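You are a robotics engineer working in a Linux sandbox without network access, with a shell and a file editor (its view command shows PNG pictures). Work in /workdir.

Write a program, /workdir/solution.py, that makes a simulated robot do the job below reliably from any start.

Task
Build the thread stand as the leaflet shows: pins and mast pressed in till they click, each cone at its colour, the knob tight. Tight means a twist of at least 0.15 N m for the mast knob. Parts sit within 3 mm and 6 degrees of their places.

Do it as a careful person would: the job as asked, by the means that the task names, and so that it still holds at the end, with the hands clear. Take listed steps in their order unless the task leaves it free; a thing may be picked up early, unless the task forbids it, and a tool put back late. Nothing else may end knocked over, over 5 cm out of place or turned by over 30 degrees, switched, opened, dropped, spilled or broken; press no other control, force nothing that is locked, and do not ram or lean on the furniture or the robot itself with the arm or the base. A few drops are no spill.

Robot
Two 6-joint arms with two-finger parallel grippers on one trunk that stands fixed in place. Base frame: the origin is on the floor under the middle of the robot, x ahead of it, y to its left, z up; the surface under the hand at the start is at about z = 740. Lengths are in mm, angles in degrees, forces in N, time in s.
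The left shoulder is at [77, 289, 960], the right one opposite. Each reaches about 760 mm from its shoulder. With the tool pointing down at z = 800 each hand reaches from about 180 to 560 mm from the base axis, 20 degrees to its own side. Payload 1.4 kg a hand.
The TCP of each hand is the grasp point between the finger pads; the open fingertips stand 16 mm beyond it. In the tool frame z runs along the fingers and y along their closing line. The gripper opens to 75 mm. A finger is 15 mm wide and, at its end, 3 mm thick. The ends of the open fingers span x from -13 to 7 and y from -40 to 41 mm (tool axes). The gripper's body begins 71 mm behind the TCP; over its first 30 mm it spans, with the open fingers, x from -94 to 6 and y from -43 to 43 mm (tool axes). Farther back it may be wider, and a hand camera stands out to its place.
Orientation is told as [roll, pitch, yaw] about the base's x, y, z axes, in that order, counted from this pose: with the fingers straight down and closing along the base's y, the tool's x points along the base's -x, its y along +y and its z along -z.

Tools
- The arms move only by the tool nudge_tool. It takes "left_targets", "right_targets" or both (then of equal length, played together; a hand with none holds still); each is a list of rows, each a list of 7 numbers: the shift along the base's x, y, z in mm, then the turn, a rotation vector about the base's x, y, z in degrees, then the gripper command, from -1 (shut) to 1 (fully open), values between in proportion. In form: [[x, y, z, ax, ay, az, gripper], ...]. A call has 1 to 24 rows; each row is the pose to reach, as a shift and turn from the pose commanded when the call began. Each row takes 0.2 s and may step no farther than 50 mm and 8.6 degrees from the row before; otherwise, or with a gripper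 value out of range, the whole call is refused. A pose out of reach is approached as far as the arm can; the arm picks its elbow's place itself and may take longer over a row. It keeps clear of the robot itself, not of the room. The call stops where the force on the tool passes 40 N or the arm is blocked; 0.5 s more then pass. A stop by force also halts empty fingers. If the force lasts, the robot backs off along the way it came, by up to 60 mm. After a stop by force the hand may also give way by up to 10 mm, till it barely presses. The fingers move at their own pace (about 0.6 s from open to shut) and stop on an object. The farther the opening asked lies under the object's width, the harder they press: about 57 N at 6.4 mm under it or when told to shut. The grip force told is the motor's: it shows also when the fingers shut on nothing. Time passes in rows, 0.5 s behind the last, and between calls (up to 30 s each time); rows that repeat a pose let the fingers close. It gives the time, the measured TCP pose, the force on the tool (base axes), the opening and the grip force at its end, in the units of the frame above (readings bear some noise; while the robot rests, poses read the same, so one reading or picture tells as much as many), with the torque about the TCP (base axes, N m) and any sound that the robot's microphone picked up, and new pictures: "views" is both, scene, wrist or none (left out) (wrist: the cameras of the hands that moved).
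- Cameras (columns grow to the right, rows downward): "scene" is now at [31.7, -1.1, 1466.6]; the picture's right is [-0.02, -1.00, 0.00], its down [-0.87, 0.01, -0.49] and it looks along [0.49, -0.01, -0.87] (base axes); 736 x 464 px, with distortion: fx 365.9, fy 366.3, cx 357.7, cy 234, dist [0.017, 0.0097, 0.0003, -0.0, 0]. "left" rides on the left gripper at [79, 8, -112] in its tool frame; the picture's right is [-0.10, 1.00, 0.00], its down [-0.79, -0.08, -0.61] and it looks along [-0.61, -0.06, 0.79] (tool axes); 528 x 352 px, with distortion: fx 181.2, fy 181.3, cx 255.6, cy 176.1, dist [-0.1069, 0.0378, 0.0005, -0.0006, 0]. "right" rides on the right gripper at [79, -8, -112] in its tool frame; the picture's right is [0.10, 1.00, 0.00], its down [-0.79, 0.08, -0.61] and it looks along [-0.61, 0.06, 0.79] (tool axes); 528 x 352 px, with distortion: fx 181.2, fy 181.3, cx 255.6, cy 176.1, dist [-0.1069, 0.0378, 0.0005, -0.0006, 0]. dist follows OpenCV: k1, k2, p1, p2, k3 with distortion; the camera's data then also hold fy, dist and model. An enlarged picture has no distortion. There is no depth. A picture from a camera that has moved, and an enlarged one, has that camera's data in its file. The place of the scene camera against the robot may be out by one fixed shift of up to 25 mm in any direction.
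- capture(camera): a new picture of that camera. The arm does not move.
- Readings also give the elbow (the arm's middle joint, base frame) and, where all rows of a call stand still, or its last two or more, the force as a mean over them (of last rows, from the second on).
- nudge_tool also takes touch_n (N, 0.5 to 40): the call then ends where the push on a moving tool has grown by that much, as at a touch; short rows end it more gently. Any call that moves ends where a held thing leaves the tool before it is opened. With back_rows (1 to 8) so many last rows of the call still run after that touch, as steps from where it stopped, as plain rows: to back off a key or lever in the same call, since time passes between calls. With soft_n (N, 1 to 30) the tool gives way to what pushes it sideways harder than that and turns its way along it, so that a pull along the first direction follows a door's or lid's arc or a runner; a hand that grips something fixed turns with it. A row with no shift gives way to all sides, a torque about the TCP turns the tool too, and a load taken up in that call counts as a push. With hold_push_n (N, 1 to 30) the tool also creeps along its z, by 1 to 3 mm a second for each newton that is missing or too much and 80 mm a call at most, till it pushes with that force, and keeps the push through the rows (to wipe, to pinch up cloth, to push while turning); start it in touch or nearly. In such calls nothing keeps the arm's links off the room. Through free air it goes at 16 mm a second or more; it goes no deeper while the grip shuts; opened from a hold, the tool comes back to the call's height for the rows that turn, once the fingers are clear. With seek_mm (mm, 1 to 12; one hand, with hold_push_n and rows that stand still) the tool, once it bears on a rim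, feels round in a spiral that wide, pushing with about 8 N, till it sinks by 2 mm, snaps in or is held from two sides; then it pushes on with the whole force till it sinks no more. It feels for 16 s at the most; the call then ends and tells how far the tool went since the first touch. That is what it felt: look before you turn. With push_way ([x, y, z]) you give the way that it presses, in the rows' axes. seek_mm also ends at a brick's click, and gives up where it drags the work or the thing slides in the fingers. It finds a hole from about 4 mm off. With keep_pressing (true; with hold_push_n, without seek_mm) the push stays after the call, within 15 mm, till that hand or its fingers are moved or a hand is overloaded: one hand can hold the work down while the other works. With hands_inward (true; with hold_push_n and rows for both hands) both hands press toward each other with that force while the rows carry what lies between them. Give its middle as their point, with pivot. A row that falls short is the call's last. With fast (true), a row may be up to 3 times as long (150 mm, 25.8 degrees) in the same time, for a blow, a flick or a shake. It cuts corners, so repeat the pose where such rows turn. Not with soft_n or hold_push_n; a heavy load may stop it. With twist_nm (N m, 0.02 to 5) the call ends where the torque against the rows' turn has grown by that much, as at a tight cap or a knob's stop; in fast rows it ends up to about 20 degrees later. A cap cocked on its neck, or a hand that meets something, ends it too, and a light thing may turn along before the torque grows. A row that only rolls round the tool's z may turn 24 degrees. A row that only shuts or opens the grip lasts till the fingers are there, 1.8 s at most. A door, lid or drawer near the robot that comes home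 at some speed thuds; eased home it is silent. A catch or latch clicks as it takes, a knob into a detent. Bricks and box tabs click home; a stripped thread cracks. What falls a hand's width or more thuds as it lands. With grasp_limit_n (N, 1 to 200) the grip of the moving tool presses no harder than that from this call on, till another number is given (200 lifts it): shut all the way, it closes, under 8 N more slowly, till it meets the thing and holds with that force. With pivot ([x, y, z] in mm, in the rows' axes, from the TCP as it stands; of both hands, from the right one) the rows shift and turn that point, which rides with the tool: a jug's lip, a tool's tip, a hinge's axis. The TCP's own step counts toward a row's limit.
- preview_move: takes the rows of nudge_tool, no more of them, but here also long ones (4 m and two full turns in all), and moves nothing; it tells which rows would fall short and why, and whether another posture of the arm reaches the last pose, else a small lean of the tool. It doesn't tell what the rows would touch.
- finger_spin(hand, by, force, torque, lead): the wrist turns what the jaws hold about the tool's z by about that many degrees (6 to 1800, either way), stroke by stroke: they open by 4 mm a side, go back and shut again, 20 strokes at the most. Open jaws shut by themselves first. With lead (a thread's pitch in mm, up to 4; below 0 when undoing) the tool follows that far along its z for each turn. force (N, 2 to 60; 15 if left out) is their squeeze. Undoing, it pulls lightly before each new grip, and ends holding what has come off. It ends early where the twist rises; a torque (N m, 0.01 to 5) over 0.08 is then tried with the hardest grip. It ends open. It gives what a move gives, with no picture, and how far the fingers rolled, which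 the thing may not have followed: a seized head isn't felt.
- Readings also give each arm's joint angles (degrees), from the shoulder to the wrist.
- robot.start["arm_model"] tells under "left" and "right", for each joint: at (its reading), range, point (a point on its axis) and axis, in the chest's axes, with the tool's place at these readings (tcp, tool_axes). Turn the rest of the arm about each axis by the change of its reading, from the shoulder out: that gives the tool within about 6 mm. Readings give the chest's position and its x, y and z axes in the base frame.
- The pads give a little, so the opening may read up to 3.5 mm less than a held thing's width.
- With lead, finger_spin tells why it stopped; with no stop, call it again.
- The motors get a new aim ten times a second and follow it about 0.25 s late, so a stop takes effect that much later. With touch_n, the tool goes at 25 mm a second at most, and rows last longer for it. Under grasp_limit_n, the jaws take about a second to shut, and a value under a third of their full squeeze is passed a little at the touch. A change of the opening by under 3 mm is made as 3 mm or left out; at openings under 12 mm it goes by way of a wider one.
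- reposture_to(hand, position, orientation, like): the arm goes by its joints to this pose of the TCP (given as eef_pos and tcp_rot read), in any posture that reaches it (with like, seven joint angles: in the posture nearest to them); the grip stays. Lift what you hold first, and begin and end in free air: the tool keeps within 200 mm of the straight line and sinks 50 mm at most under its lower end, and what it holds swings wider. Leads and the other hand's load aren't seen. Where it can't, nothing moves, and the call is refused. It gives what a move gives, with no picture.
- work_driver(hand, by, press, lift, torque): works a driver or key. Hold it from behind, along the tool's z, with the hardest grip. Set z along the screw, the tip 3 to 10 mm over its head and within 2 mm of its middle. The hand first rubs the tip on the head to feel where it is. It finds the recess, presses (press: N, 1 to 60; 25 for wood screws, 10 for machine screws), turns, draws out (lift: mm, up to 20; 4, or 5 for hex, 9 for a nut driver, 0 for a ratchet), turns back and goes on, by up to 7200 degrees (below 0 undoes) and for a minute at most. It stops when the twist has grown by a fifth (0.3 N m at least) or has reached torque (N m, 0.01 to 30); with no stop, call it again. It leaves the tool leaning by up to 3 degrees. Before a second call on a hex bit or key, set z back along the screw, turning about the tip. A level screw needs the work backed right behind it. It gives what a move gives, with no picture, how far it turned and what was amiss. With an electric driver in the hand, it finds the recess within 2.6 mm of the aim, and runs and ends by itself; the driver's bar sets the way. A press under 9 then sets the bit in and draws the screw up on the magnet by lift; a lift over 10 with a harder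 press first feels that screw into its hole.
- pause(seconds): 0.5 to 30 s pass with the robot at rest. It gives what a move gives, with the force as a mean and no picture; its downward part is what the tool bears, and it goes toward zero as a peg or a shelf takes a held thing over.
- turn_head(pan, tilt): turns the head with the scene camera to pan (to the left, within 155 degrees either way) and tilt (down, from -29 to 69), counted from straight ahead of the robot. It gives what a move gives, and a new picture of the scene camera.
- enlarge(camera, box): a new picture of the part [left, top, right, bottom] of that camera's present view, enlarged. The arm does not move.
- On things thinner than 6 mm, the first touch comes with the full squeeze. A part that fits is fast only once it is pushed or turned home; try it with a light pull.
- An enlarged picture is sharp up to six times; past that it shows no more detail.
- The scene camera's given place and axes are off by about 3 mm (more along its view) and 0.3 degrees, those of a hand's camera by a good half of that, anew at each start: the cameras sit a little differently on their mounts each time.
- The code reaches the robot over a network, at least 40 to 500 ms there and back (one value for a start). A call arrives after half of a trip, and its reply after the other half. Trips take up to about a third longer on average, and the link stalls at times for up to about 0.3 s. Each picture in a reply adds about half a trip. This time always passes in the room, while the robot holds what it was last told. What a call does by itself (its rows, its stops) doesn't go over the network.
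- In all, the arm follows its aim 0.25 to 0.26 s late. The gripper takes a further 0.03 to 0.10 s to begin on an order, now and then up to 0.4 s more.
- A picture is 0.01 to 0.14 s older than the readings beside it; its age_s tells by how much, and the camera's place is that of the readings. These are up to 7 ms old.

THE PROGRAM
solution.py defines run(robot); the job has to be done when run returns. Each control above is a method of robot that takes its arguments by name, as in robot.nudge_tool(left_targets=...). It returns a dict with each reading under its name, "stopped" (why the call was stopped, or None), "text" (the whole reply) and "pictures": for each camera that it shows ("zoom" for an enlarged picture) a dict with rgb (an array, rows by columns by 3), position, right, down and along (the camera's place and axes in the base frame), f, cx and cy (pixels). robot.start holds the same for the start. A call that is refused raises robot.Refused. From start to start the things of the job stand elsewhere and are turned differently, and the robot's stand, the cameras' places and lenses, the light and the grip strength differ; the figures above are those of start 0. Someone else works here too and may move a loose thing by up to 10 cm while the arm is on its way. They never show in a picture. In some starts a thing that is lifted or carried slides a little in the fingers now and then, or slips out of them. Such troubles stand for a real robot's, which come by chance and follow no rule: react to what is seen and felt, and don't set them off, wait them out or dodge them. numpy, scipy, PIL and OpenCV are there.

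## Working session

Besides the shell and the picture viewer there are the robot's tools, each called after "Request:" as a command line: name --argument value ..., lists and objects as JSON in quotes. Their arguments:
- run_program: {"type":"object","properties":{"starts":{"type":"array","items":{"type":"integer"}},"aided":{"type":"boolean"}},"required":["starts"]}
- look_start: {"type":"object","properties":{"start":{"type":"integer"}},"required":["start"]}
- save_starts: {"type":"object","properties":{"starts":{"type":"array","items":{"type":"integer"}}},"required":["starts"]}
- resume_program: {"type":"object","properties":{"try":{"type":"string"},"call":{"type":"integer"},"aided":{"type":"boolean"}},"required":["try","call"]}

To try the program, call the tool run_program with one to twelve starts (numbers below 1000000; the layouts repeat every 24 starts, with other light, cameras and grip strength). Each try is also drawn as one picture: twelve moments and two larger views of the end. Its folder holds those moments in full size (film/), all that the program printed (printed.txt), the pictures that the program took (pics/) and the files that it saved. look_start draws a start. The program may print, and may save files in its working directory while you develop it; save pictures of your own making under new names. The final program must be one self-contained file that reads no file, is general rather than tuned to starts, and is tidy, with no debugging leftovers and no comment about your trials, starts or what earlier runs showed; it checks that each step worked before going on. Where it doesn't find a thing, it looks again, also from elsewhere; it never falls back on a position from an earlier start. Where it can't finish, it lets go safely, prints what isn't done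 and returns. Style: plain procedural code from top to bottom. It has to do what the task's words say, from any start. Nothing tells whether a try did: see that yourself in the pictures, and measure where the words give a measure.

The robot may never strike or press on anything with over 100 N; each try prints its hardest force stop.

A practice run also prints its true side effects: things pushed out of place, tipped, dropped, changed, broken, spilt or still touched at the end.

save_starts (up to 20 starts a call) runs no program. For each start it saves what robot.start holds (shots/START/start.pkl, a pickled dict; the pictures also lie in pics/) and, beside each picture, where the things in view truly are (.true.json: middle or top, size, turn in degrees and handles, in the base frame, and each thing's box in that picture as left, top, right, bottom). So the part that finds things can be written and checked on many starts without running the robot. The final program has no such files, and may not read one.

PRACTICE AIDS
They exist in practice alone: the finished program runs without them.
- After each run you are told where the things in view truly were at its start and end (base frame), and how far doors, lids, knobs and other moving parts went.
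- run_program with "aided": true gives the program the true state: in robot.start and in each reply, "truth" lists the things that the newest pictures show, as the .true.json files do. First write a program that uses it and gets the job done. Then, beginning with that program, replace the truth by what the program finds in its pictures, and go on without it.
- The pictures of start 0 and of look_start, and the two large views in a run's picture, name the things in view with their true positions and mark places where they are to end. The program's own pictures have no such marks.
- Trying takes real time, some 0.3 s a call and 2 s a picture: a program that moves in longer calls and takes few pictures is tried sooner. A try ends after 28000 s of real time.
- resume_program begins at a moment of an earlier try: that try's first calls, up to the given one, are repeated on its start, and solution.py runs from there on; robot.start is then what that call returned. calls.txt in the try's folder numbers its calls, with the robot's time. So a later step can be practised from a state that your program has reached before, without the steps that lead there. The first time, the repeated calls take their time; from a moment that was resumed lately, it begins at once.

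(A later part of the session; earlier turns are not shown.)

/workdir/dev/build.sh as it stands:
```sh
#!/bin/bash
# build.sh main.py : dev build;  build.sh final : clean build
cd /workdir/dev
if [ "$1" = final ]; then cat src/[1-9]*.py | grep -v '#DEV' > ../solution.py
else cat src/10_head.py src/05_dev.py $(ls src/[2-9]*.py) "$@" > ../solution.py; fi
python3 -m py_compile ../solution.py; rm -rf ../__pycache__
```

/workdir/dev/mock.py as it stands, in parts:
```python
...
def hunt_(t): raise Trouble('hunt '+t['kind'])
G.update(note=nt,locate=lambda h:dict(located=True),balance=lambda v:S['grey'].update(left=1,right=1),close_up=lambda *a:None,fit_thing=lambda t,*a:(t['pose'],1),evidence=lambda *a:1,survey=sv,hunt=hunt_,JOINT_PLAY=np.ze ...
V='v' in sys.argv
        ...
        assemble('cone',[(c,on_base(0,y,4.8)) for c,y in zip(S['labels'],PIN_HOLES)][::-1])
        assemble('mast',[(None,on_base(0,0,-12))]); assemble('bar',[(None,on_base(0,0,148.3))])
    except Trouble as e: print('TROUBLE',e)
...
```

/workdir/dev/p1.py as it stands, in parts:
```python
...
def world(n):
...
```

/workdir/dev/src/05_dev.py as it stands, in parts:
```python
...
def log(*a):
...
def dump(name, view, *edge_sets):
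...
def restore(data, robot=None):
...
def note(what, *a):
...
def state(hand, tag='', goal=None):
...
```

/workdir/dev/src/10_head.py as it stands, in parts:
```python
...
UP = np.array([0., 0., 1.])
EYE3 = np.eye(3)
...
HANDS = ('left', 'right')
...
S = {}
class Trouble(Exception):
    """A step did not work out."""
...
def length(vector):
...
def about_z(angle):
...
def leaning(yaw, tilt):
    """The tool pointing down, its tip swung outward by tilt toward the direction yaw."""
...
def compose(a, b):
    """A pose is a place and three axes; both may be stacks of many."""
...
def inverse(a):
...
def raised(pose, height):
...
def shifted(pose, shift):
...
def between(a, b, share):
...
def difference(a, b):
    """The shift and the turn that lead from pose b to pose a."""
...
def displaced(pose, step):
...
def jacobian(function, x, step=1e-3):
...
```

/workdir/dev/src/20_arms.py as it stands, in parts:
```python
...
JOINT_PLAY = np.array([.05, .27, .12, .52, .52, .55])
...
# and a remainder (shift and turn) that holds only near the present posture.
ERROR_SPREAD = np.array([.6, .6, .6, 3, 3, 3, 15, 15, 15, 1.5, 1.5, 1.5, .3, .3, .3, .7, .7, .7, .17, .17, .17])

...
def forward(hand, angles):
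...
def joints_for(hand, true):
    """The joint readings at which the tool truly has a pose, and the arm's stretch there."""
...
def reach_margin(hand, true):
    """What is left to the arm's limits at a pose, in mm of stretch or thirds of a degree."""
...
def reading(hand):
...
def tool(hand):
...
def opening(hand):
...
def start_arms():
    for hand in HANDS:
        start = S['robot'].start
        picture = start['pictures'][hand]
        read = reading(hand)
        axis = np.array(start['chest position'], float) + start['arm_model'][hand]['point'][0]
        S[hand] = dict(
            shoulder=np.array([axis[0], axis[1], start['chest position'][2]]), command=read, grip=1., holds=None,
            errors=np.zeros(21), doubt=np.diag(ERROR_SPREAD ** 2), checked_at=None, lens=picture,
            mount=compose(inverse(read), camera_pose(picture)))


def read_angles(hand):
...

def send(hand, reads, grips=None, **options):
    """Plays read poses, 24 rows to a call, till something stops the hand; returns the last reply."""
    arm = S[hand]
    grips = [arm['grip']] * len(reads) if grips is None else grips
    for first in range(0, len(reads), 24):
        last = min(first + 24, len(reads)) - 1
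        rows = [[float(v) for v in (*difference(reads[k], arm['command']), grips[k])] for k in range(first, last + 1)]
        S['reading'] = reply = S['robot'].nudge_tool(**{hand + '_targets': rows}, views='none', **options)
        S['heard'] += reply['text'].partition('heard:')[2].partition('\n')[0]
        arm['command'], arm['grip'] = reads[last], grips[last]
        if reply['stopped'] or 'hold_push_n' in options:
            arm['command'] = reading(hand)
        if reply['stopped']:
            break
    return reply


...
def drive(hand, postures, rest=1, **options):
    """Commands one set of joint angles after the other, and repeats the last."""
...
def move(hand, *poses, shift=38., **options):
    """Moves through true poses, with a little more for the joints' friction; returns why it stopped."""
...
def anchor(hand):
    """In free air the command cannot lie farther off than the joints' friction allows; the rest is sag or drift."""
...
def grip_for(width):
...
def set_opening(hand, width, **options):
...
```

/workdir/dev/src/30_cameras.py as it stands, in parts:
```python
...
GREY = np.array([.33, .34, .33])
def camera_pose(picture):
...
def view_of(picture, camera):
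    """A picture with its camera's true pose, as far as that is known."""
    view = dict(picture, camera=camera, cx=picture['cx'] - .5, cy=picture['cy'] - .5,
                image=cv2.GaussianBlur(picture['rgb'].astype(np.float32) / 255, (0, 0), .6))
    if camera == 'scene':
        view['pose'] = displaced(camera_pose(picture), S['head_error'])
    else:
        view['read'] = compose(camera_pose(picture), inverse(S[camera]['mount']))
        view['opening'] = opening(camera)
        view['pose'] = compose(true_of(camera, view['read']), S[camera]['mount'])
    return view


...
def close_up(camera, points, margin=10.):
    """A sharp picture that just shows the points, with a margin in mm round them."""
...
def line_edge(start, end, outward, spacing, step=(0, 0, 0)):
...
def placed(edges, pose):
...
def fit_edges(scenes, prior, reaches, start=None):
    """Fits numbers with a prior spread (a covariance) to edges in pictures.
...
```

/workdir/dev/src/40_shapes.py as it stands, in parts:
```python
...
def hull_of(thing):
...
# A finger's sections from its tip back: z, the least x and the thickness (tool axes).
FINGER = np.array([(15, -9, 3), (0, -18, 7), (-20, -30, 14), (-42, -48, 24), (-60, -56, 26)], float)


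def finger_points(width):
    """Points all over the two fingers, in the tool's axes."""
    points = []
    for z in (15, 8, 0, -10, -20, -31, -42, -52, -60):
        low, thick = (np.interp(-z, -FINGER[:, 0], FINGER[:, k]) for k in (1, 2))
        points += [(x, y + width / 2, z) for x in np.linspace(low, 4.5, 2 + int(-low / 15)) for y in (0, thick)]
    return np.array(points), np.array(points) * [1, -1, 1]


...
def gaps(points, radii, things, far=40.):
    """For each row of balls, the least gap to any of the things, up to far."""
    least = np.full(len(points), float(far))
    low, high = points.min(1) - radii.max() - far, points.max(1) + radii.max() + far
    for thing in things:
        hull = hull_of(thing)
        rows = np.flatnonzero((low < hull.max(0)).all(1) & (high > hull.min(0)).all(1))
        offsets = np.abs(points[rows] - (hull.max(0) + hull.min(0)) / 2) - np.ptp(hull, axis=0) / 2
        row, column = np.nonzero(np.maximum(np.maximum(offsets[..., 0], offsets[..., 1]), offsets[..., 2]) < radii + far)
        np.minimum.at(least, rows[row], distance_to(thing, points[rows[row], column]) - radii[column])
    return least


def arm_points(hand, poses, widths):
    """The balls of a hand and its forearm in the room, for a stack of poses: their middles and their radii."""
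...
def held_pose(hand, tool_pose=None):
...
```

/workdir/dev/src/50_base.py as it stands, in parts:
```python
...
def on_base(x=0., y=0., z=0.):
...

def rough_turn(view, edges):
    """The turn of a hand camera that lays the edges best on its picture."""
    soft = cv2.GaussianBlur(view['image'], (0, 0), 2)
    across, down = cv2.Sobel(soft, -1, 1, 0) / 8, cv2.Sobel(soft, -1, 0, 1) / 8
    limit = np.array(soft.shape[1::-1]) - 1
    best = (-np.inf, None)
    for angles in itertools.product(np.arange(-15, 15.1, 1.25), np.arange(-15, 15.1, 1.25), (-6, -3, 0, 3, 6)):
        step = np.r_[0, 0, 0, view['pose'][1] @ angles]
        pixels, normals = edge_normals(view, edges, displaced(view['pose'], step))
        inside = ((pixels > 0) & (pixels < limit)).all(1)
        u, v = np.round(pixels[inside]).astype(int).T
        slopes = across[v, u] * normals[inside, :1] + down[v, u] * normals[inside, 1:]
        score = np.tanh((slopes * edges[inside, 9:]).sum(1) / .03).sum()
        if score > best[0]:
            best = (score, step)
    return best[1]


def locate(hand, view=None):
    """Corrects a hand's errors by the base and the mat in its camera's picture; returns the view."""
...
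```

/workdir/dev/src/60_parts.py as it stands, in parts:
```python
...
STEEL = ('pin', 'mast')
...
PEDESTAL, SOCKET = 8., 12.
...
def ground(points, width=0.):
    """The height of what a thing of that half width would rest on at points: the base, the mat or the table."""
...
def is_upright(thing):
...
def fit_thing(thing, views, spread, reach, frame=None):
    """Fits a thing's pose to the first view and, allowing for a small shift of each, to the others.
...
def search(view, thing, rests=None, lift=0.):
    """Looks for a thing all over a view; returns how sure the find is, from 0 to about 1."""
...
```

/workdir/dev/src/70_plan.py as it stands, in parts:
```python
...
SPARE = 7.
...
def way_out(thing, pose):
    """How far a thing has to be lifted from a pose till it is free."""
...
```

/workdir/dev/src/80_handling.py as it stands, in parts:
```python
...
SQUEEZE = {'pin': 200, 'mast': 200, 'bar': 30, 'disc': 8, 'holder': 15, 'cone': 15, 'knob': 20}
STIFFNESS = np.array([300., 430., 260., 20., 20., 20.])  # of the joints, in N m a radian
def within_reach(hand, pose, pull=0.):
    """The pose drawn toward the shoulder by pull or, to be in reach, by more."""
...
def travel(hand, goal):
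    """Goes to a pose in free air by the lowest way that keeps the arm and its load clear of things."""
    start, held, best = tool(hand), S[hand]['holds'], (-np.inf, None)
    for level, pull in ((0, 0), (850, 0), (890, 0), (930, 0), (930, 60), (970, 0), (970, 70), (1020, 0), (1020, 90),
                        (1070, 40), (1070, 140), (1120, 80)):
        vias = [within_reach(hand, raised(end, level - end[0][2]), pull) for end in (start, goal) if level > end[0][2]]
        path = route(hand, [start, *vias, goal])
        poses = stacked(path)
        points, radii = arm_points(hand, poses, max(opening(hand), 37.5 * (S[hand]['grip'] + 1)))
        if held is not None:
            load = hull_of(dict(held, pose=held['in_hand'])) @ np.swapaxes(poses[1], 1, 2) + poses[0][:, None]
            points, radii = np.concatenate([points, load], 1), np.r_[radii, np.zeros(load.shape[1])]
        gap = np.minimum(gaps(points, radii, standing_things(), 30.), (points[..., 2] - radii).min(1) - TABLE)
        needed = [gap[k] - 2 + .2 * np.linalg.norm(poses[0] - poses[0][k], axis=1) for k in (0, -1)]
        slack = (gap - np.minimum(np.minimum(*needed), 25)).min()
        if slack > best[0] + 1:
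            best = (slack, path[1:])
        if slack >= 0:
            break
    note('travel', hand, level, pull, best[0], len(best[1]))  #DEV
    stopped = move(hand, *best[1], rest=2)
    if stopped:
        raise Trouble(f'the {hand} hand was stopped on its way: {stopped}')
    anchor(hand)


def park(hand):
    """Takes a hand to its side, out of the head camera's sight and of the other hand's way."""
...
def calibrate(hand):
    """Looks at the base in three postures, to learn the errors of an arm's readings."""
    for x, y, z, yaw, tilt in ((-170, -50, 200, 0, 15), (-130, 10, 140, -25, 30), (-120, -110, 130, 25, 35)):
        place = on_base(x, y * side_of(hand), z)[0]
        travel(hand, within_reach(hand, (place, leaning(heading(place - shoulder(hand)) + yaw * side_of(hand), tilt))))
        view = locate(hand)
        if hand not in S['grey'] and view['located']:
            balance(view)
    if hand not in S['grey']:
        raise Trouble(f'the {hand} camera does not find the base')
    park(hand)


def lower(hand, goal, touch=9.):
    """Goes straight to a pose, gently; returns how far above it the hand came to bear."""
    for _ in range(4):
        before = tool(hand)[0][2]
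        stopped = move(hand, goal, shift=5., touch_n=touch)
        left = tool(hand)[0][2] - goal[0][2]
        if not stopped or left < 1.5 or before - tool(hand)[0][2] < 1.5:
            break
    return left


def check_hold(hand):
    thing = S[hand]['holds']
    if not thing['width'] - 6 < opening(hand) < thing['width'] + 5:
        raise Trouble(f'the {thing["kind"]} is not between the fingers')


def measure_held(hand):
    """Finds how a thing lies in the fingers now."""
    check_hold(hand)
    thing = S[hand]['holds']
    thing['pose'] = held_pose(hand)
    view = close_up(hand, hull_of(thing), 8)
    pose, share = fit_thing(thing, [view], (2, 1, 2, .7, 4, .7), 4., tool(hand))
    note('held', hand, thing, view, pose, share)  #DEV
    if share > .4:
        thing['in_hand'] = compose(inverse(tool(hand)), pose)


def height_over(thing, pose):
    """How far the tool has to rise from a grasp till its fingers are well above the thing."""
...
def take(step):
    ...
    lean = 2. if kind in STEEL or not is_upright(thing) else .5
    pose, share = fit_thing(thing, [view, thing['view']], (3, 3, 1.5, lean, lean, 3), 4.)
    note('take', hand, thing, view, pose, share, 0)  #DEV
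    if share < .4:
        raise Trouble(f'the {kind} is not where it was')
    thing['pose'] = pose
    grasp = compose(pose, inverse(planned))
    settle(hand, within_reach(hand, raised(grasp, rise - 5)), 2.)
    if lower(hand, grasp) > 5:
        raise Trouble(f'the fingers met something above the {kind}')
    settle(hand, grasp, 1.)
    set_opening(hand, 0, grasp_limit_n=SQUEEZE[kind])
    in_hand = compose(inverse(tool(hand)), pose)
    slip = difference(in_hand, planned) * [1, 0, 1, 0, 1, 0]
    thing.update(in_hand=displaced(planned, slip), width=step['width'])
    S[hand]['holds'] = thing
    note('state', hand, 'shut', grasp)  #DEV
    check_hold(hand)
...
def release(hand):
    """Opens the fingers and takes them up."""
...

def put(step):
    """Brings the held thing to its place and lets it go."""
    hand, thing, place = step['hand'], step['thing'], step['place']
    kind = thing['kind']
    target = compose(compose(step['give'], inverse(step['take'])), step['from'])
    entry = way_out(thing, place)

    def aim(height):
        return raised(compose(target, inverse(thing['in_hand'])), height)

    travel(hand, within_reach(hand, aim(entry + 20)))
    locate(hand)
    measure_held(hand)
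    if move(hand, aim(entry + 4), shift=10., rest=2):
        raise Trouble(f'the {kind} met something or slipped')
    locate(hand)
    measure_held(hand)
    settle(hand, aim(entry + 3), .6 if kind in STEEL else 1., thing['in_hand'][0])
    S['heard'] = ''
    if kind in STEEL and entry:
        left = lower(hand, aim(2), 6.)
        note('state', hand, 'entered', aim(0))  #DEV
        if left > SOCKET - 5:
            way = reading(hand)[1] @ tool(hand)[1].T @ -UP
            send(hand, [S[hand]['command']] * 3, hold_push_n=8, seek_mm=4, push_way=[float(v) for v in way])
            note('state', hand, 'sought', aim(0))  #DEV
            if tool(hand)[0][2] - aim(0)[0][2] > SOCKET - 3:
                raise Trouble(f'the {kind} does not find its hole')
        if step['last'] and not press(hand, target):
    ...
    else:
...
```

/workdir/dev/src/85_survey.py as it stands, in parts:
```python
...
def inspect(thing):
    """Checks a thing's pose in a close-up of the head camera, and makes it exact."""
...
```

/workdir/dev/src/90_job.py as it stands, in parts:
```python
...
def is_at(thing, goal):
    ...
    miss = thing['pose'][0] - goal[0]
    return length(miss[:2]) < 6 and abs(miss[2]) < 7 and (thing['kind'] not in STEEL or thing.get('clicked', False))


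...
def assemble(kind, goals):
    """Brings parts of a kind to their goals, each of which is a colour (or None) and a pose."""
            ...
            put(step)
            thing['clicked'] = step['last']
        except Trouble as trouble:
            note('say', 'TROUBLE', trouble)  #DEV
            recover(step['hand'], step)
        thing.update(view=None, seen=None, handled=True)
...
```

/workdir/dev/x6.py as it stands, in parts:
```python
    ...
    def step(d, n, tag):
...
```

```bash
cd /workdir/dev; python3 - <<'EOF'
def sub(p,*pairs):
    s=open('src/'+p).read()
    for a,b in pairs:
        assert s.count(a)==1,(p,a,s.count(a)); s=s.replace(a,b)
    open('src/'+p,'w').write(s)
open('ed.py','w').write('''def sub(p,*pairs):
    s=open('/workdir/dev/src/'+p).read()
    for a,b in pairs:
        assert s.count(a)==1,(p,a,s.count(a)); s=s.replace(a,b)
    open('/workdir/dev/src/'+p,'w').write(s)
def cut(p,name,new):
    import re
    s=open('/workdir/dev/src/'+p).read(); m=re.search(r'^def '+name+r'\\(.*?(?=\\n\\n\\n|\\Z)',s,re.S|re.M); assert m,name
    open('/workdir/dev/src/'+p,'w').write((s[:m.start()]+new.strip('\\n')+s[m.end():]).rstrip('\\n')+'\\n')
''')
from ed import *
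sub('20_arms.py',
("15, 15, 15, 1.5, 1.5, 1.5, .3","15, 15, 15, .4, .4, .4, .3"),
("""        picture = start['pictures'][hand]
        read = reading(hand)
""","""        picture = start['pictures'][hand]
        read = reading(hand)
        mount = compose(inverse(read), camera_pose(picture))
"""),
("""lens=picture,
            mount=compose(inverse(read), camera_pose(picture)))""","""lens=picture,
            mount=mount, told_mount=mount)"""),
("def send(hand, reads, grips=None, **options):","def send(hand, reads, grips=None, views='none', **options):"),
("rows}, views='none', **options)","rows}, views=views, **options)"))
cut('20_arms.py','settle','''
def settle(hand, goal, within=1., point=(0, 0, 0), tries=10):
    """Creeps up to a true pose till the given point of the tool is near its place, or the tool touches.

    The wrist's joints stick too much for small steps, so these are left to the first three.
    """
    for attempt in range(tries):
        anchor(hand)
        now, angles = tool(hand), read_angles(hand)
        miss = goal[0] + goal[1] @ point - now[0] - now[1] @ point
        askew = length(difference(goal, now)[3:]) > 1.2 + attempt / 10
        if np.hypot(length(miss[:2]), .5 * miss[2]) < within + attempt / 10 and not askew:
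            break
        way = joints_for(hand, goal)[0] - angles
        if not askew:
            _, slope = jacobian(lambda a: compose(forward(hand, np.r_[a, angles[3:]]), (point, EYE3))[0], angles[:3])
            way = np.r_[.8 * np.linalg.solve(slope, miss), 0, 0, 0]
        if drive(hand, [angles + way + JOINT_PLAY * np.clip(way / .1, -1, 1)], rest=2, touch_n=10)['stopped']:
            break
    note('settle', hand, attempt, miss, difference(goal, now)[3:])  #DEV
''')
sub('30_cameras.py',("inverse(S[camera]['mount']))","inverse(S[camera]['told_mount']))"))
sub('40_shapes.py',
("FINGER = np.array([(15, -9, 3), (0, -18, 7), (-20, -30, 14), (-42, -48, 24), (-60, -56, 26)], float)\n",
"""FINGER = np.array([(16, -9, 3), (0, -18, 7), (-20, -30, 14), (-42, -48, 24), (-60, -56, 26)], float)

# A finger's outline as its hand's camera sees it: lines from point to point, and the way out along y.
FINGER_OUTLINE = (((4.8, 3.8, 14.8), (4.8, 7.9, -8.2), 1), ((4.8, 9.5, -13.2), (4.8, 15.8, -28.2), 1),
                  ((4.8, 0, 14.8), (-5.7, 0, 14.8), -1), ((-5.7, 0, 14.8), (-25.3, 0, -10.2), -1))
"""),
("for z in (15, 8, 0,","for z in (16, 8, 0,"),("np.linspace(low, 4.5,","np.linspace(low, 5,"))
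sub('50_base.py',("""def rough_turn(view, edges):""",'''def find_mount(hand, views):
    """Finds where a hand's camera truly sits, by the open fingers in one more picture added to the views."""
    arm = S[hand]
    picture = send(hand, [arm['command']], views='wrist')['pictures'][hand]
    arm['told_mount'] = compose(inverse(reading(hand)), camera_pose(picture))
    gap = np.array([0, opening(hand) / 2, 0])
    edges = np.vstack([line_edge((start + gap) * side, (end + gap) * side, (0, out * side[1], 0), 1.5, GREY)
                       for start, end, out in FINGER_OUTLINE for side in ((1, 1, 1), (1, -1, 1))])
    views.append(close_up(hand, placed(edges, tool(hand))[:, :3], 8))
    shift, _, share, _ = fit_edges(lambda x: [(view, edges, shifted(arm['told_mount'], x)) for view in views],
                                   2.25 * EYE3, (12, 9, 6, 4, 2.5, 1.5))
    note('say', 'mount', hand, arm['told_mount'][0], shift, share)  #DEV
    arm['mount'] = shifted(arm['told_mount'], shift * (share > .5))


def rough_turn(view, edges):'''))
sub('80_handling.py',
("""((0, 0), (850, 0), (890, 0), (930, 0), (930, 60), (970, 0), (970, 70), (1020, 0), (1020, 90),
                        (1070, 40), (1070, 140), (1120, 80))""","""((885, 0), (930, 0), (930, 60), (970, 0), (970, 70), (1020, 0), (1020, 90), (1070, 40),
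                        (1070, 140), (1120, 80))"""),
("""    for x, y, z, yaw, tilt in ((-170""","""    fingers = []
    for x, y, z, yaw, tilt in ((-170"""),
("""        view = locate(hand)
        if hand not""","""        find_mount(hand, fingers)
        view = locate(hand)
        if hand not"""),
("""    if lower(hand, grasp) > 5:
        raise Trouble(f'the fingers met something above the {kind}')
    settle(hand, grasp, 1.)
""","""    left, touched = lower(hand, grasp)
    if left > 5:
        raise Trouble(f'the fingers met something above the {kind}')
    settle(hand, raised(grasp, left + 1.5) if touched else grasp, 1.2)
"""),
("""    \"\"\"Goes straight to a pose, gently; returns how far above it the hand came to bear.\"\"\"""",
 """    \"\"\"Goes straight to a pose, gently; returns how far above it the hand ended, and whether it touched.\"\"\""""),
("""            break
    return left
""","""            break
    return left, bool(stopped)
"""),
("    view = close_up(hand, hull_of(thing), 8)\n","    hull = hull_of(thing)\n    view = close_up(hand, hull[np.linalg.norm(hull - thing['pose'][0], axis=1) < 95], 12)\n"),
)
cut('80_handling.py','press','''
def press(hand, seat):
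    """Pushes a held pin or mast down from its seat's pose, harder and harder, till it clicks.

    The soft joints give way to the push, so each is commanded further by as much as it will give.
    """
    foot = (S[hand]['holds']['in_hand'][0], EYE3)
    angles = joints_for(hand, seat)[0]
    _, slope = jacobian(lambda a: compose(forward(hand, a), foot)[0], angles)
    give = np.degrees(np.degrees(-slope[2]) / 1000 / STIFFNESS)
    for force in range(2, 60, 6):
        stopped = 'snap' in S['heard'] or drive(hand, [angles + force * give], rest=2)['stopped']
        note('press', hand, force, seat, give)  #DEV
        if stopped:
            break
    drive(hand, [angles + 3 * give], rest=2)
    note('press', hand, 'eased', seat, give)  #DEV
    return 'snap' in S['heard']


def feel_in(hand, goal):
    """Feels round for the hole under the held thing; returns how far above a pose the hand ended."""
    way = reading(hand)[1] @ tool(hand)[1].T @ -UP
    send(hand, [S[hand]['command']] * 3, hold_push_n=8, seek_mm=4, push_way=[float(v) for v in way])
    note('state', hand, 'sought', goal)  #DEV
    return tool(hand)[0][2] - goal[0][2]


def set_down(hand, goal, entry, last):
    """Lowers the held thing, over its pin or into its hole if it has one; returns whether it got there."""
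    thing = S[hand]['holds']
    kind = thing['kind']
    S['heard'] = ''
    if kind in STEEL and entry:
        left, _ = lower(hand, raised(goal, 2), 6.)
        note('state', hand, 'entered', goal)  #DEV
        inside = left < SOCKET - 6 or feel_in(hand, goal) < SOCKET - 4
        return inside and (not last or press(hand, goal))
    if kind in ('bar', 'knob') and last:
        left, _ = lower(hand, raised(goal, -1), 6.)
        note('state', hand, 'lowered', goal)  #DEV
        return (kind == 'bar' and left < 2.5) or feel_in(hand, goal) < 2.5
    lowest = (np.vstack(finger_points(opening(hand))) @ goal[1][2]).min() + goal[0][2]
    floor = compose(goal, thing['in_hand'])[0][2] if last and kind in ('disc', 'holder') else -np.inf
    left, _ = lower(hand, raised(goal, max(0., floor + 1.5 - lowest)))
    note('state', hand, 'lowered', goal)  #DEV
    return left < 8
''')
cut('80_handling.py','put','''
def put(step):
    """Brings the held thing to its place and lets it go."""
    hand, thing = step['hand'], step['thing']
    target = compose(compose(step['give'], inverse(step['take'])), step['from'])
    entry = way_out(thing, step['place'])

    def aim(height):
        return raised(compose(target, inverse(thing['in_hand'])), height)

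    travel(hand, within_reach(hand, aim(entry + 22)))
    for _ in range(3):
        locate(hand)
        measure_held(hand)
        if move(hand, aim(entry + 6), shift=10., rest=2):
            raise Trouble(f'the {thing["kind"]} met something or slipped')
        locate(hand)
        measure_held(hand)
        settle(hand, aim(entry + 4), .8 if thing['kind'] in (*STEEL, 'bar', 'knob') else 1.2, thing['in_hand'][0])
        if set_down(hand, aim(0), entry, step['last']):
            check_hold(hand)
            note('look', hand, thing)  #DEV
            thing.update(pose=target, fast='snap' in S['heard'])
            release(hand)
            return
        move(hand, within_reach(hand, raised(tool(hand), aim(entry + 16)[0][2] - tool(hand)[0][2])), shift=8., rest=2)
    raise Trouble(f'the {thing["kind"]} does not go into its place')
''')
cut('90_job.py','recover','''
def recover(step):
    """After something went wrong, puts back what the hand still holds and leaves it in free air."""
    hand, thing = step['hand'], step['thing']
    try:
        if S[hand]['holds'] is not None:
            check_hold(hand)
            put(dict(step, give=step['take'], place=step['from'], last=False))
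            return
    except Trouble:
        if holds_something(hand):
            lower(hand, within_reach(hand, raised(tool(hand), ground(tool(hand)[0]) + 20 - tool(hand)[0][2])))
            thing['pose'] = held_pose(hand)
    let_go(hand)


def let_go(hand):
    """Opens the fingers where they are and takes them up."""
    S[hand]['holds'] = None
    set_opening(hand, opening(hand) + 12, grasp_limit_n=200)
    move(hand, within_reach(hand, raised(tool(hand), 50)), shift=16.)
''')
cut('80_handling.py','check_hold','''
def holds_something(hand):
    thing = S[hand]['holds']
    return thing is not None and thing['width'] - 6 < opening(hand) < thing['width'] + 5


def check_hold(hand):
    if not holds_something(hand):
        raise Trouble(f'the {S[hand]["holds"]["kind"]} is not between the fingers')
''')
sub('90_job.py',("thing.get('clicked', False)","thing.get('fast', False)"),("            thing['clicked'] = step['last']\n",""),("recover(step['hand'], step)","recover(step)"))
EOF
cat > src/88_knob.py <<'EOF'


# ---------------------------------------------------------------- the knob

KNOB_SEAT, KNOB_THREAD = 156.3, 5.5


def longest_stroke(knob):
    """The hand that can best turn the seated knob, and the tool's poses along a clockwise stroke."""
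    turns = np.array([about_z(yaw) for yaw in range(360, -360, -6)])
    seats = (np.tile(on_base(0, 0, KNOB_SEAT)[0], (len(turns), 1)), turns)
    best = (-np.inf, None, None)
    for hand, tilt in itertools.product(HANDS, range(0, 46, 5)):
        axes = leaning(0, tilt)
        lowest = (np.vstack(finger_points(0)) @ axes[2]).min()
        depth = (11 - 4.5 + lowest + 2.5 * axes[2, 0]) / axes[2, 2]
        poses = compose(seats, (11 * UP - axes @ [-2.5, 0, depth], axes))
        free = np.minimum(reach_margin(hand, poses), reach_margin(hand, raised(poses, 30))) > 10
        if free.any():
            points, radii = arm_points(hand, (poses[0][free], poses[1][free]), np.full(free.sum(), 40.))
            free[free] = gaps(points, radii, S['fixed'], 20.) > 15
        first, last = max(np.flatnonzero(np.diff(np.r_[0, free, 0])).reshape(-1, 2), key=np.ptp, default=(0, 0))
        spare = max(0, last - first - 26) // 2
        first, last = first + spare, last - spare
        if 6 * (last - first) - tilt > best[0] and last - first > 4:
            best = (6 * (last - first) - tilt, hand, [(poses[0][k], poses[1][k]) for k in range(first, last)])
    if best[1] is None:
        raise Trouble('no hand can turn the knob')
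    return best[1:]
EOF
cat > k1.py <<'EOF'
from p1 import *
for n in range(24):
    world(n); h,ps=longest_stroke(None); print(n,S['base'][0][:2],h,6*len(ps)-6,'tilt',round(np.degrees(np.arccos(-ps[0][1][2,2]))),joints_for(h,ps[0])[0].round(),joints_for(h,ps[-1])[0].round(),ps[0][0][2]-769-156.3)
EOF
python3 k1.py
```

```text
0 [490.  10.] left 120 tilt 45 [ 44.  42.  61.  57. 131.  60.] [ 24.  45.  54.  64.  48. -66.] 19.349242404917447
1 [490. -90.] right 138 tilt 35 [ 18.  42.  56.  74.  56. -76.] [ 34.  41.  58.  71. 124.  73.] 20.47431489037905
2 [540.  10.] left 90 tilt 45 [ 39.  44.  59.  45. 123.  41.] [ 23.  46.  54.  50.  55. -45.] 19.349242404917447
3 [ 490. -140.] right 150 tilt 35 [ 12.  40.  59.  77.  55. -83.] [ 29.  39.  61.  75. 125.  81.] 20.47431489037905
4 [540. -40.] right 102 tilt 45 [ 20.  43.  59.  50.  53. -49.] [ 38.  46.  55.  54. 128.  53.] 19.349242404917447
5 [540.  10.] left 96 tilt 45 [ 40.  48.  51.  53. 127.  48.] [ 23.  46.  54.  50.  55. -45.] 19.349242404917447
6 [ 490. -140.] right 150 tilt 35 [ 12.  40.  59.  77.  55. -83.] [ 29.  39.  61.  75. 125.  81.] 20.47431489037905
7 [590. -40.] right 66 tilt 45 [ 20.  48.  53.  42.  63. -31.] [ 32.  47.  55.  40. 116.  29.] 19.349242404917447
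8 [540. -90.] right 120 tilt 45 [ 13.  45.  54.  62.  48. -63.] [ 34.  45.  56.  61. 132.  62.] 19.349242404917447
9 [ 490. -140.] right 150 tilt 35 [ 12.  40.  59.  77.  55. -83.] [ 29.  39.  61.  75. 125.  81.] 20.47431489037905
10 [490. 110.] left 144 tilt 35 [ 32.  41.  58.  74. 124.  78.] [ 16.  41.  57.  75.  56. -78.] 20.47431489037905
11 [490. -90.] right 138 tilt 35 [ 18.  42.  56.  74.  56. -76.] [ 34.  41.  58.  71. 124.  73.] 20.47431489037905
12 [490. -90.] right 138 tilt 35 [ 18.  42.  55.  74.  56. -76.] [ 34.  41.  58.  72. 124.  73.] 20.47431489037905
13 [440.  60.] left 150 tilt 30 [ 39.  37.  63.  75. 120.  80.] [ 25.  38.  62.  76.  60. -81.] 20.856406460551
14 [490. 110.] left 144 tilt 35 [ 32.  41.  58.  74. 124.  78.] [ 16.  41.  57.  75.  56. -78.] 20.47431489037905
15 [490. -90.] right 138 tilt 35 [ 18.  42.  56.  74.  56. -76.] [ 34.  41.  58.  71. 124.  73.] 20.47431489037905
16 [540. -90.] right 120 tilt 45 [ 13.  45.  54.  62.  48. -63.] [ 34.  45.  55.  61. 132.  62.] 19.349242404917447
17 [490. -40.] right 132 tilt 45 [ 20.  43.  58.  65.  47. -70.] [ 42.  45.  54.  69. 134.  74.] 19.349242404917447
18 [490. -40.] right 132 tilt 45 [ 20.  43.  58.  65.  47. -70.] [ 42.  45.  54.  69. 134.  74.] 19.349242404917447
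19 [540. -90.] right 120 tilt 45 [ 13.  45.  54.  62.  48. -63.] [ 34.  45.  55.  61. 132.  63.] 19.349242404917447
20 [490. -90.] right 138 tilt 35 [ 18.  42.  56.  74.  56. -76.] [ 34.  41.  58.  72. 124.  73.] 20.47431489037905
21 [540. -90.] right 120 tilt 45 [ 13.  45.  54.  62.  48. -63.] [ 34.  45.  55.  61. 132.  62.] 19.349242404917447
22 [490.  10.] left 120 tilt 45 [ 44.  42.  61.  57. 131.  60.] [ 24.  45.  54.  64.  48. -66.] 19.349242404917447
23 [540. -90.] right 120 tilt 45 [ 13.  45.  54.  62.  48. -64.] [ 34.  45.  56.  61. 132.  62.] 19.349242404917447
```

```bash
cd /workdir/dev; python3 - <<'EOF'
from ed import *
sub('88_knob.py',("def longest_stroke(knob):","def longest_stroke():"))
cut('80_handling.py','take','''
def sight(hand, thing):
    """Makes a thing's pose exact in a close-up of a hand's camera."""
    locate(hand)
    view = close_up(hand, hull_of(thing), 14)
    lean = 2. if thing['kind'] in STEEL or not is_upright(thing) else .5
    pose, share = fit_thing(thing, [view, thing['view']], (3, 3, 1.5, lean, lean, 3), 4.)
    note('take', hand, thing, view, pose, share, 0)  #DEV
    if share < .4:
        raise Trouble(f'the {thing["kind"]} is not where it was')
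    thing['pose'] = pose


def take(step):
    """Takes a thing as planned and lifts it free."""
    hand, thing = step['hand'], step['thing']
    kind, planned = thing['kind'], compose(inverse(step['take']), thing['pose'])
    rise = height_over(thing, step['take'])
    S[hand]['grip'] = grip_for(step['width'] + 2 * SPARE)
    travel(hand, within_reach(hand, raised(step['take'], rise)))
    sight(hand, thing)
    grasp = compose(thing['pose'], inverse(planned))
    settle(hand, within_reach(hand, raised(grasp, rise - 5)), 2.)
    left, touched = lower(hand, grasp)
    if left > 5:
        raise Trouble(f'the fingers met something above the {kind}')
    settle(hand, raised(grasp, left + 1.5) if touched else grasp, 1.2)
    set_opening(hand, 0, grasp_limit_n=SQUEEZE[kind])
    slip = difference(compose(inverse(tool(hand)), thing['pose']), planned) * [1, 0, 1, 0, 1, 0]
    thing.update(in_hand=displaced(planned, slip), width=step['width'])
    S[hand]['holds'] = thing
    note('state', hand, 'shut', grasp)  #DEV
    check_hold(hand)
    stopped = move(hand, raised(tool(hand), way_out(thing, thing['pose']) + 4), shift=8., rest=0)
    if stopped or move(hand, within_reach(hand, raised(tool(hand), 22)), shift=15., rest=0):
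        raise Trouble(f'the {kind} did not come up with the fingers')
''')
EOF
sed -i 's/longest_stroke(None)/longest_stroke()/' k1.py
cat > x5.py <<'EOF'
def run(robot):
    restore('/workdir/runs/014_start13/0246_survey.pkl', robot)
    for h in HANDS:
        anchor(h); S[h].update(told_mount=S[h]['mount'], errors=np.zeros(21), doubt=np.diag(ERROR_SPREAD ** 2), checked_at=None)
    for h in HANDS: calibrate(h)
    knob = [t for t in S['parts'] if t['kind'] == 'knob'][0]
    assemble('knob', [(None, on_base(0, 0, KNOB_SEAT + KNOB_THREAD))])
    hand, stroke = longest_stroke()
    S[hand]['grip'] = grip_for(25.4 + 2 * SPARE)
    for end in (stroke[-1], stroke[0]):
        travel(hand, raised(end, 30)); sight(hand, knob); log('knob at', knob['pose'][0] - on_base(0, 0, KNOB_SEAT)[0])
    offset = knob['pose'][0] - on_base(0, 0, KNOB_SEAT)[0]; turned = 0
    def truth(): log('   truth', [{k: v for k, v in t.items() if k != 'box'} for t in S.get('truth', []) if 'knob' in t['name']], [k for k in S['reading'] if 'truth' in k or 'mov' in k])
    def grab(force):
        poses = [shifted(p, offset * [1, 1, 0] + max(0, KNOB_THREAD - turned / 360) * UP) for p in stroke]
        k = min(range(len(poses)), key=lambda k: length(difference(tool(hand), poses[k])[3:]))
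        move(hand, *poses[k::-1], shift=12); locate(hand); settle(hand, poses[0], 1.2)
        set_opening(hand, 0, grasp_limit_n=force); state(hand, 'shut', poses[0]); return poses
    for n in range(25):
        poses = grab(20)
        stopped = move(hand, *poses[1:], twist_nm=.25)
        k = min(range(len(poses)), key=lambda k: length(difference(tool(hand), poses[k])[3:])); turned += 6 * k
        state(hand, f'stroke {n} {turned}', poses[k]); set_opening(hand, 38)
        if n % 3 == 0 or stopped: v = close_up(hand, hull_of(knob), 14); dump('free', v); truth()
        if stopped and turned > 1500: break
    for force in (20, 35, 200):
        poses = grab(force); v = close_up(hand, hull_of(knob), 14); dump('grab', v)
        for k in range(1, 15):
            p = between(poses[k // 3], poses[k // 3 + 1], k % 3 / 3) if k < 9 else poses[k - 5]
            drive(hand, [joints_for(hand, p)[0]]); r = S['reading']; log('  fine', force, k, difference(tool(hand), poses[0])[5], 'Tz', r[hand + '_ft_torque'], r[hand + '_force'], r[hand + '_grip_force'])
        v = close_up(hand, hull_of(knob), 14); dump('twisted', v); truth(); set_opening(hand, 38)
    move(hand, raised(tool(hand), 30)); sight(hand, knob); log('knob at', knob['pose'][0] - on_base(0, 0, KNOB_SEAT)[0]); park(hand); inspect(knob); log('knob at', knob['pose'][0] - on_base(0, 0, KNOB_SEAT)[0])
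EOF
python3 - <<'EOF'
import re
s=open('/workdir/dev/mock.py').read()
s=s.replace("G.update(note=nt,","G.update(find_mount=lambda *a:None,note=nt,").replace("assemble('bar',[(None,on_base(0,0,148.3))])","assemble('bar',[(None,on_base(0,0,148.3))]); assemble('knob',[(None,on_base(0,0,161.8))])")
open('/workdir/dev/mock.py','w').write(s)
EOF
python3 mock.py 13 7; ./build.sh x5.py
```

```text
== 13
   pin L8(t45m44>t45m73)   pin R7(t30m170>t30m48)   pin R7(t30m168>t30m118)   pin R7(t23m129>t23m126)   disc L8(t20m52>t20m50)   disc L8(t15m62>t15m73)   disc L8(t5m34>t5m84)   disc L8(t5m49>t5m76)   holder L8(t30m54>t30m127)   holder R8(t30m65>t30m55)   holder R8(t15m69>t15m60)   holder R9(t8m122>t8m68)   blue L7(t30m157>t30m82)   red L7(t30m90>t30m126)   green L7(t23m83>t23m147)   yellow L7(t30m113>t30m148)   mast R9(t30m51>t30m44)    travel right 1120 80 -2.991367871938497 19
   bar L10(t20m75>t20m65)   knob L9(t23m83>t23m60)
  rows 2168 calls 267 cpu 18
== 7
   pin R8(t52m113>t52m42)   pin R7(t45m84>t45m55)   pin R7(t38m53>t38m70)   pin R7(t38m49>t38m92)   disc R9(t35m39>t35m88)   disc R10(t45m25>t45m78)   disc L10(t45m84>t45m57)   disc L8(t30m59>t30m45)   holder L9(t30m92>t30m42)   holder L9(t38m76>t38m41)   holder R9(t30m43>t30m45)   holder R15(t41m40>t60m149)   red L9(t52m147>t52m37)   green L8(t45m53>t45m62)   yellow L7(t38m126>t38m65)   blue L15(t38m29>t38m124 via)   blue R7(t38m128>t38m87)   mast R8(t45m40>t45m55)    travel right 1120 80 -0.6366651046072391 23
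   bar R24(t31m118>t31m37)   knob R10(t45m91>t45m46)
  rows 2400 calls 289 cpu 11
```

Request:
resume_program --try "014_start13" --call 246 --aided true

```text
start 13: the program crashed; ended at 840 s after 297 calls; force stops 0; side effects: none; picture: runs/018_start13/film.png
truly, at the start (base frame, mm): felt disc middle [330.0, 385.0, 761.0], turned -90.0 degrees; cone holder middle [375.0, -168.0, 766.0], turned -86.0 degrees; yellow overlock cone middle [425.0, 403.0, 793.0], turned 90.0 degrees; felt disc middle [330.0, 300.0, 761.0], turned -90.0 degrees; cone holder middle [298.0, -116.0, 766.0], turned -33.0 degrees; green overlock cone middle [541.0, 420.0, 793.0], turned -57.0 degrees; felt disc middle [245.0, 385.0, 761.0], turned -90.0 degrees; cone holder middle [334.0, -267.0, 766.0], turned 99.0 degrees; red overlock cone middle [415.0, 300.0, 793.0], turned -90.0 degrees; felt disc middle [245.0, 300.0, 761.0], turned -90.0 degrees; cone holder middle [387.0, -229.0, 766.0], turned 3.0 degrees; blue overlock cone middle [512.0, 278.0, 793.0], turned -163.0 degrees; thread guide bar middle [270.0, 70.0, 763.0], turned -90.0 degrees; spool pin middle [495.0, -152.0, 792.0], turned -90.0 degrees; spool pin middle [495.0, -197.0, 792.0], turned -90.0 degrees; spool pin middle [495.0, -242.0, 792.0], turned -90.0 degrees
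truly, at the end (base frame, mm): felt disc middle [440.0, 111.0, 771.0], turned -137.0 degrees; cone holder middle [375.0, -168.0, 766.0], turned -86.0 degrees; yellow overlock cone middle [440.0, 113.0, 816.0], turned 44.0 degrees; felt disc middle [330.0, 300.0, 761.0], turned -90.0 degrees; green overlock cone middle [541.0, 420.0, 793.0], turned -57.0 degrees; felt disc middle [245.0, 385.0, 761.0], turned -90.0 degrees; cone holder middle [334.0, -267.0, 766.0], turned 99.0 degrees; red overlock cone middle [415.0, 300.0, 793.0], turned -90.0 degrees; felt disc middle [245.0, 300.0, 761.0], turned -90.0 degrees; cone holder middle [387.0, -229.0, 766.0], turned 3.0 degrees; blue overlock cone middle [512.0, 278.0, 793.0], turned -162.0 degrees; thread guide bar middle [440.0, 60.0, 921.0], turned -90.0 degrees; spool pin middle [495.0, -153.0, 792.0], turned -90.0 degrees; spool pin middle [495.0, -198.0, 792.0], turned -90.0 degrees; spool pin middle [495.0, -243.0, 792.0], turned -90.0 degrees; guide mast middle [440.0, 60.0, 846.0], turned -90.0 degrees
Traceback (most recent call last):
  File "solution.py", line 1761, in run
    assemble('knob', [(None, on_base(0, 0, KNOB_SEAT + KNOB_THREAD))])
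    ~~~~~~~~^^^^^^^^^^^^^^^^^^^^^^^^^^^^^^^^^^^^^^^^^^^^^^^^^^^^^^^^^^
  File "solution.py", line 1733, in assemble
    raise Trouble(f'a {kind} is not in its place')
<run_path>.Trouble: a knob is not in its place
```

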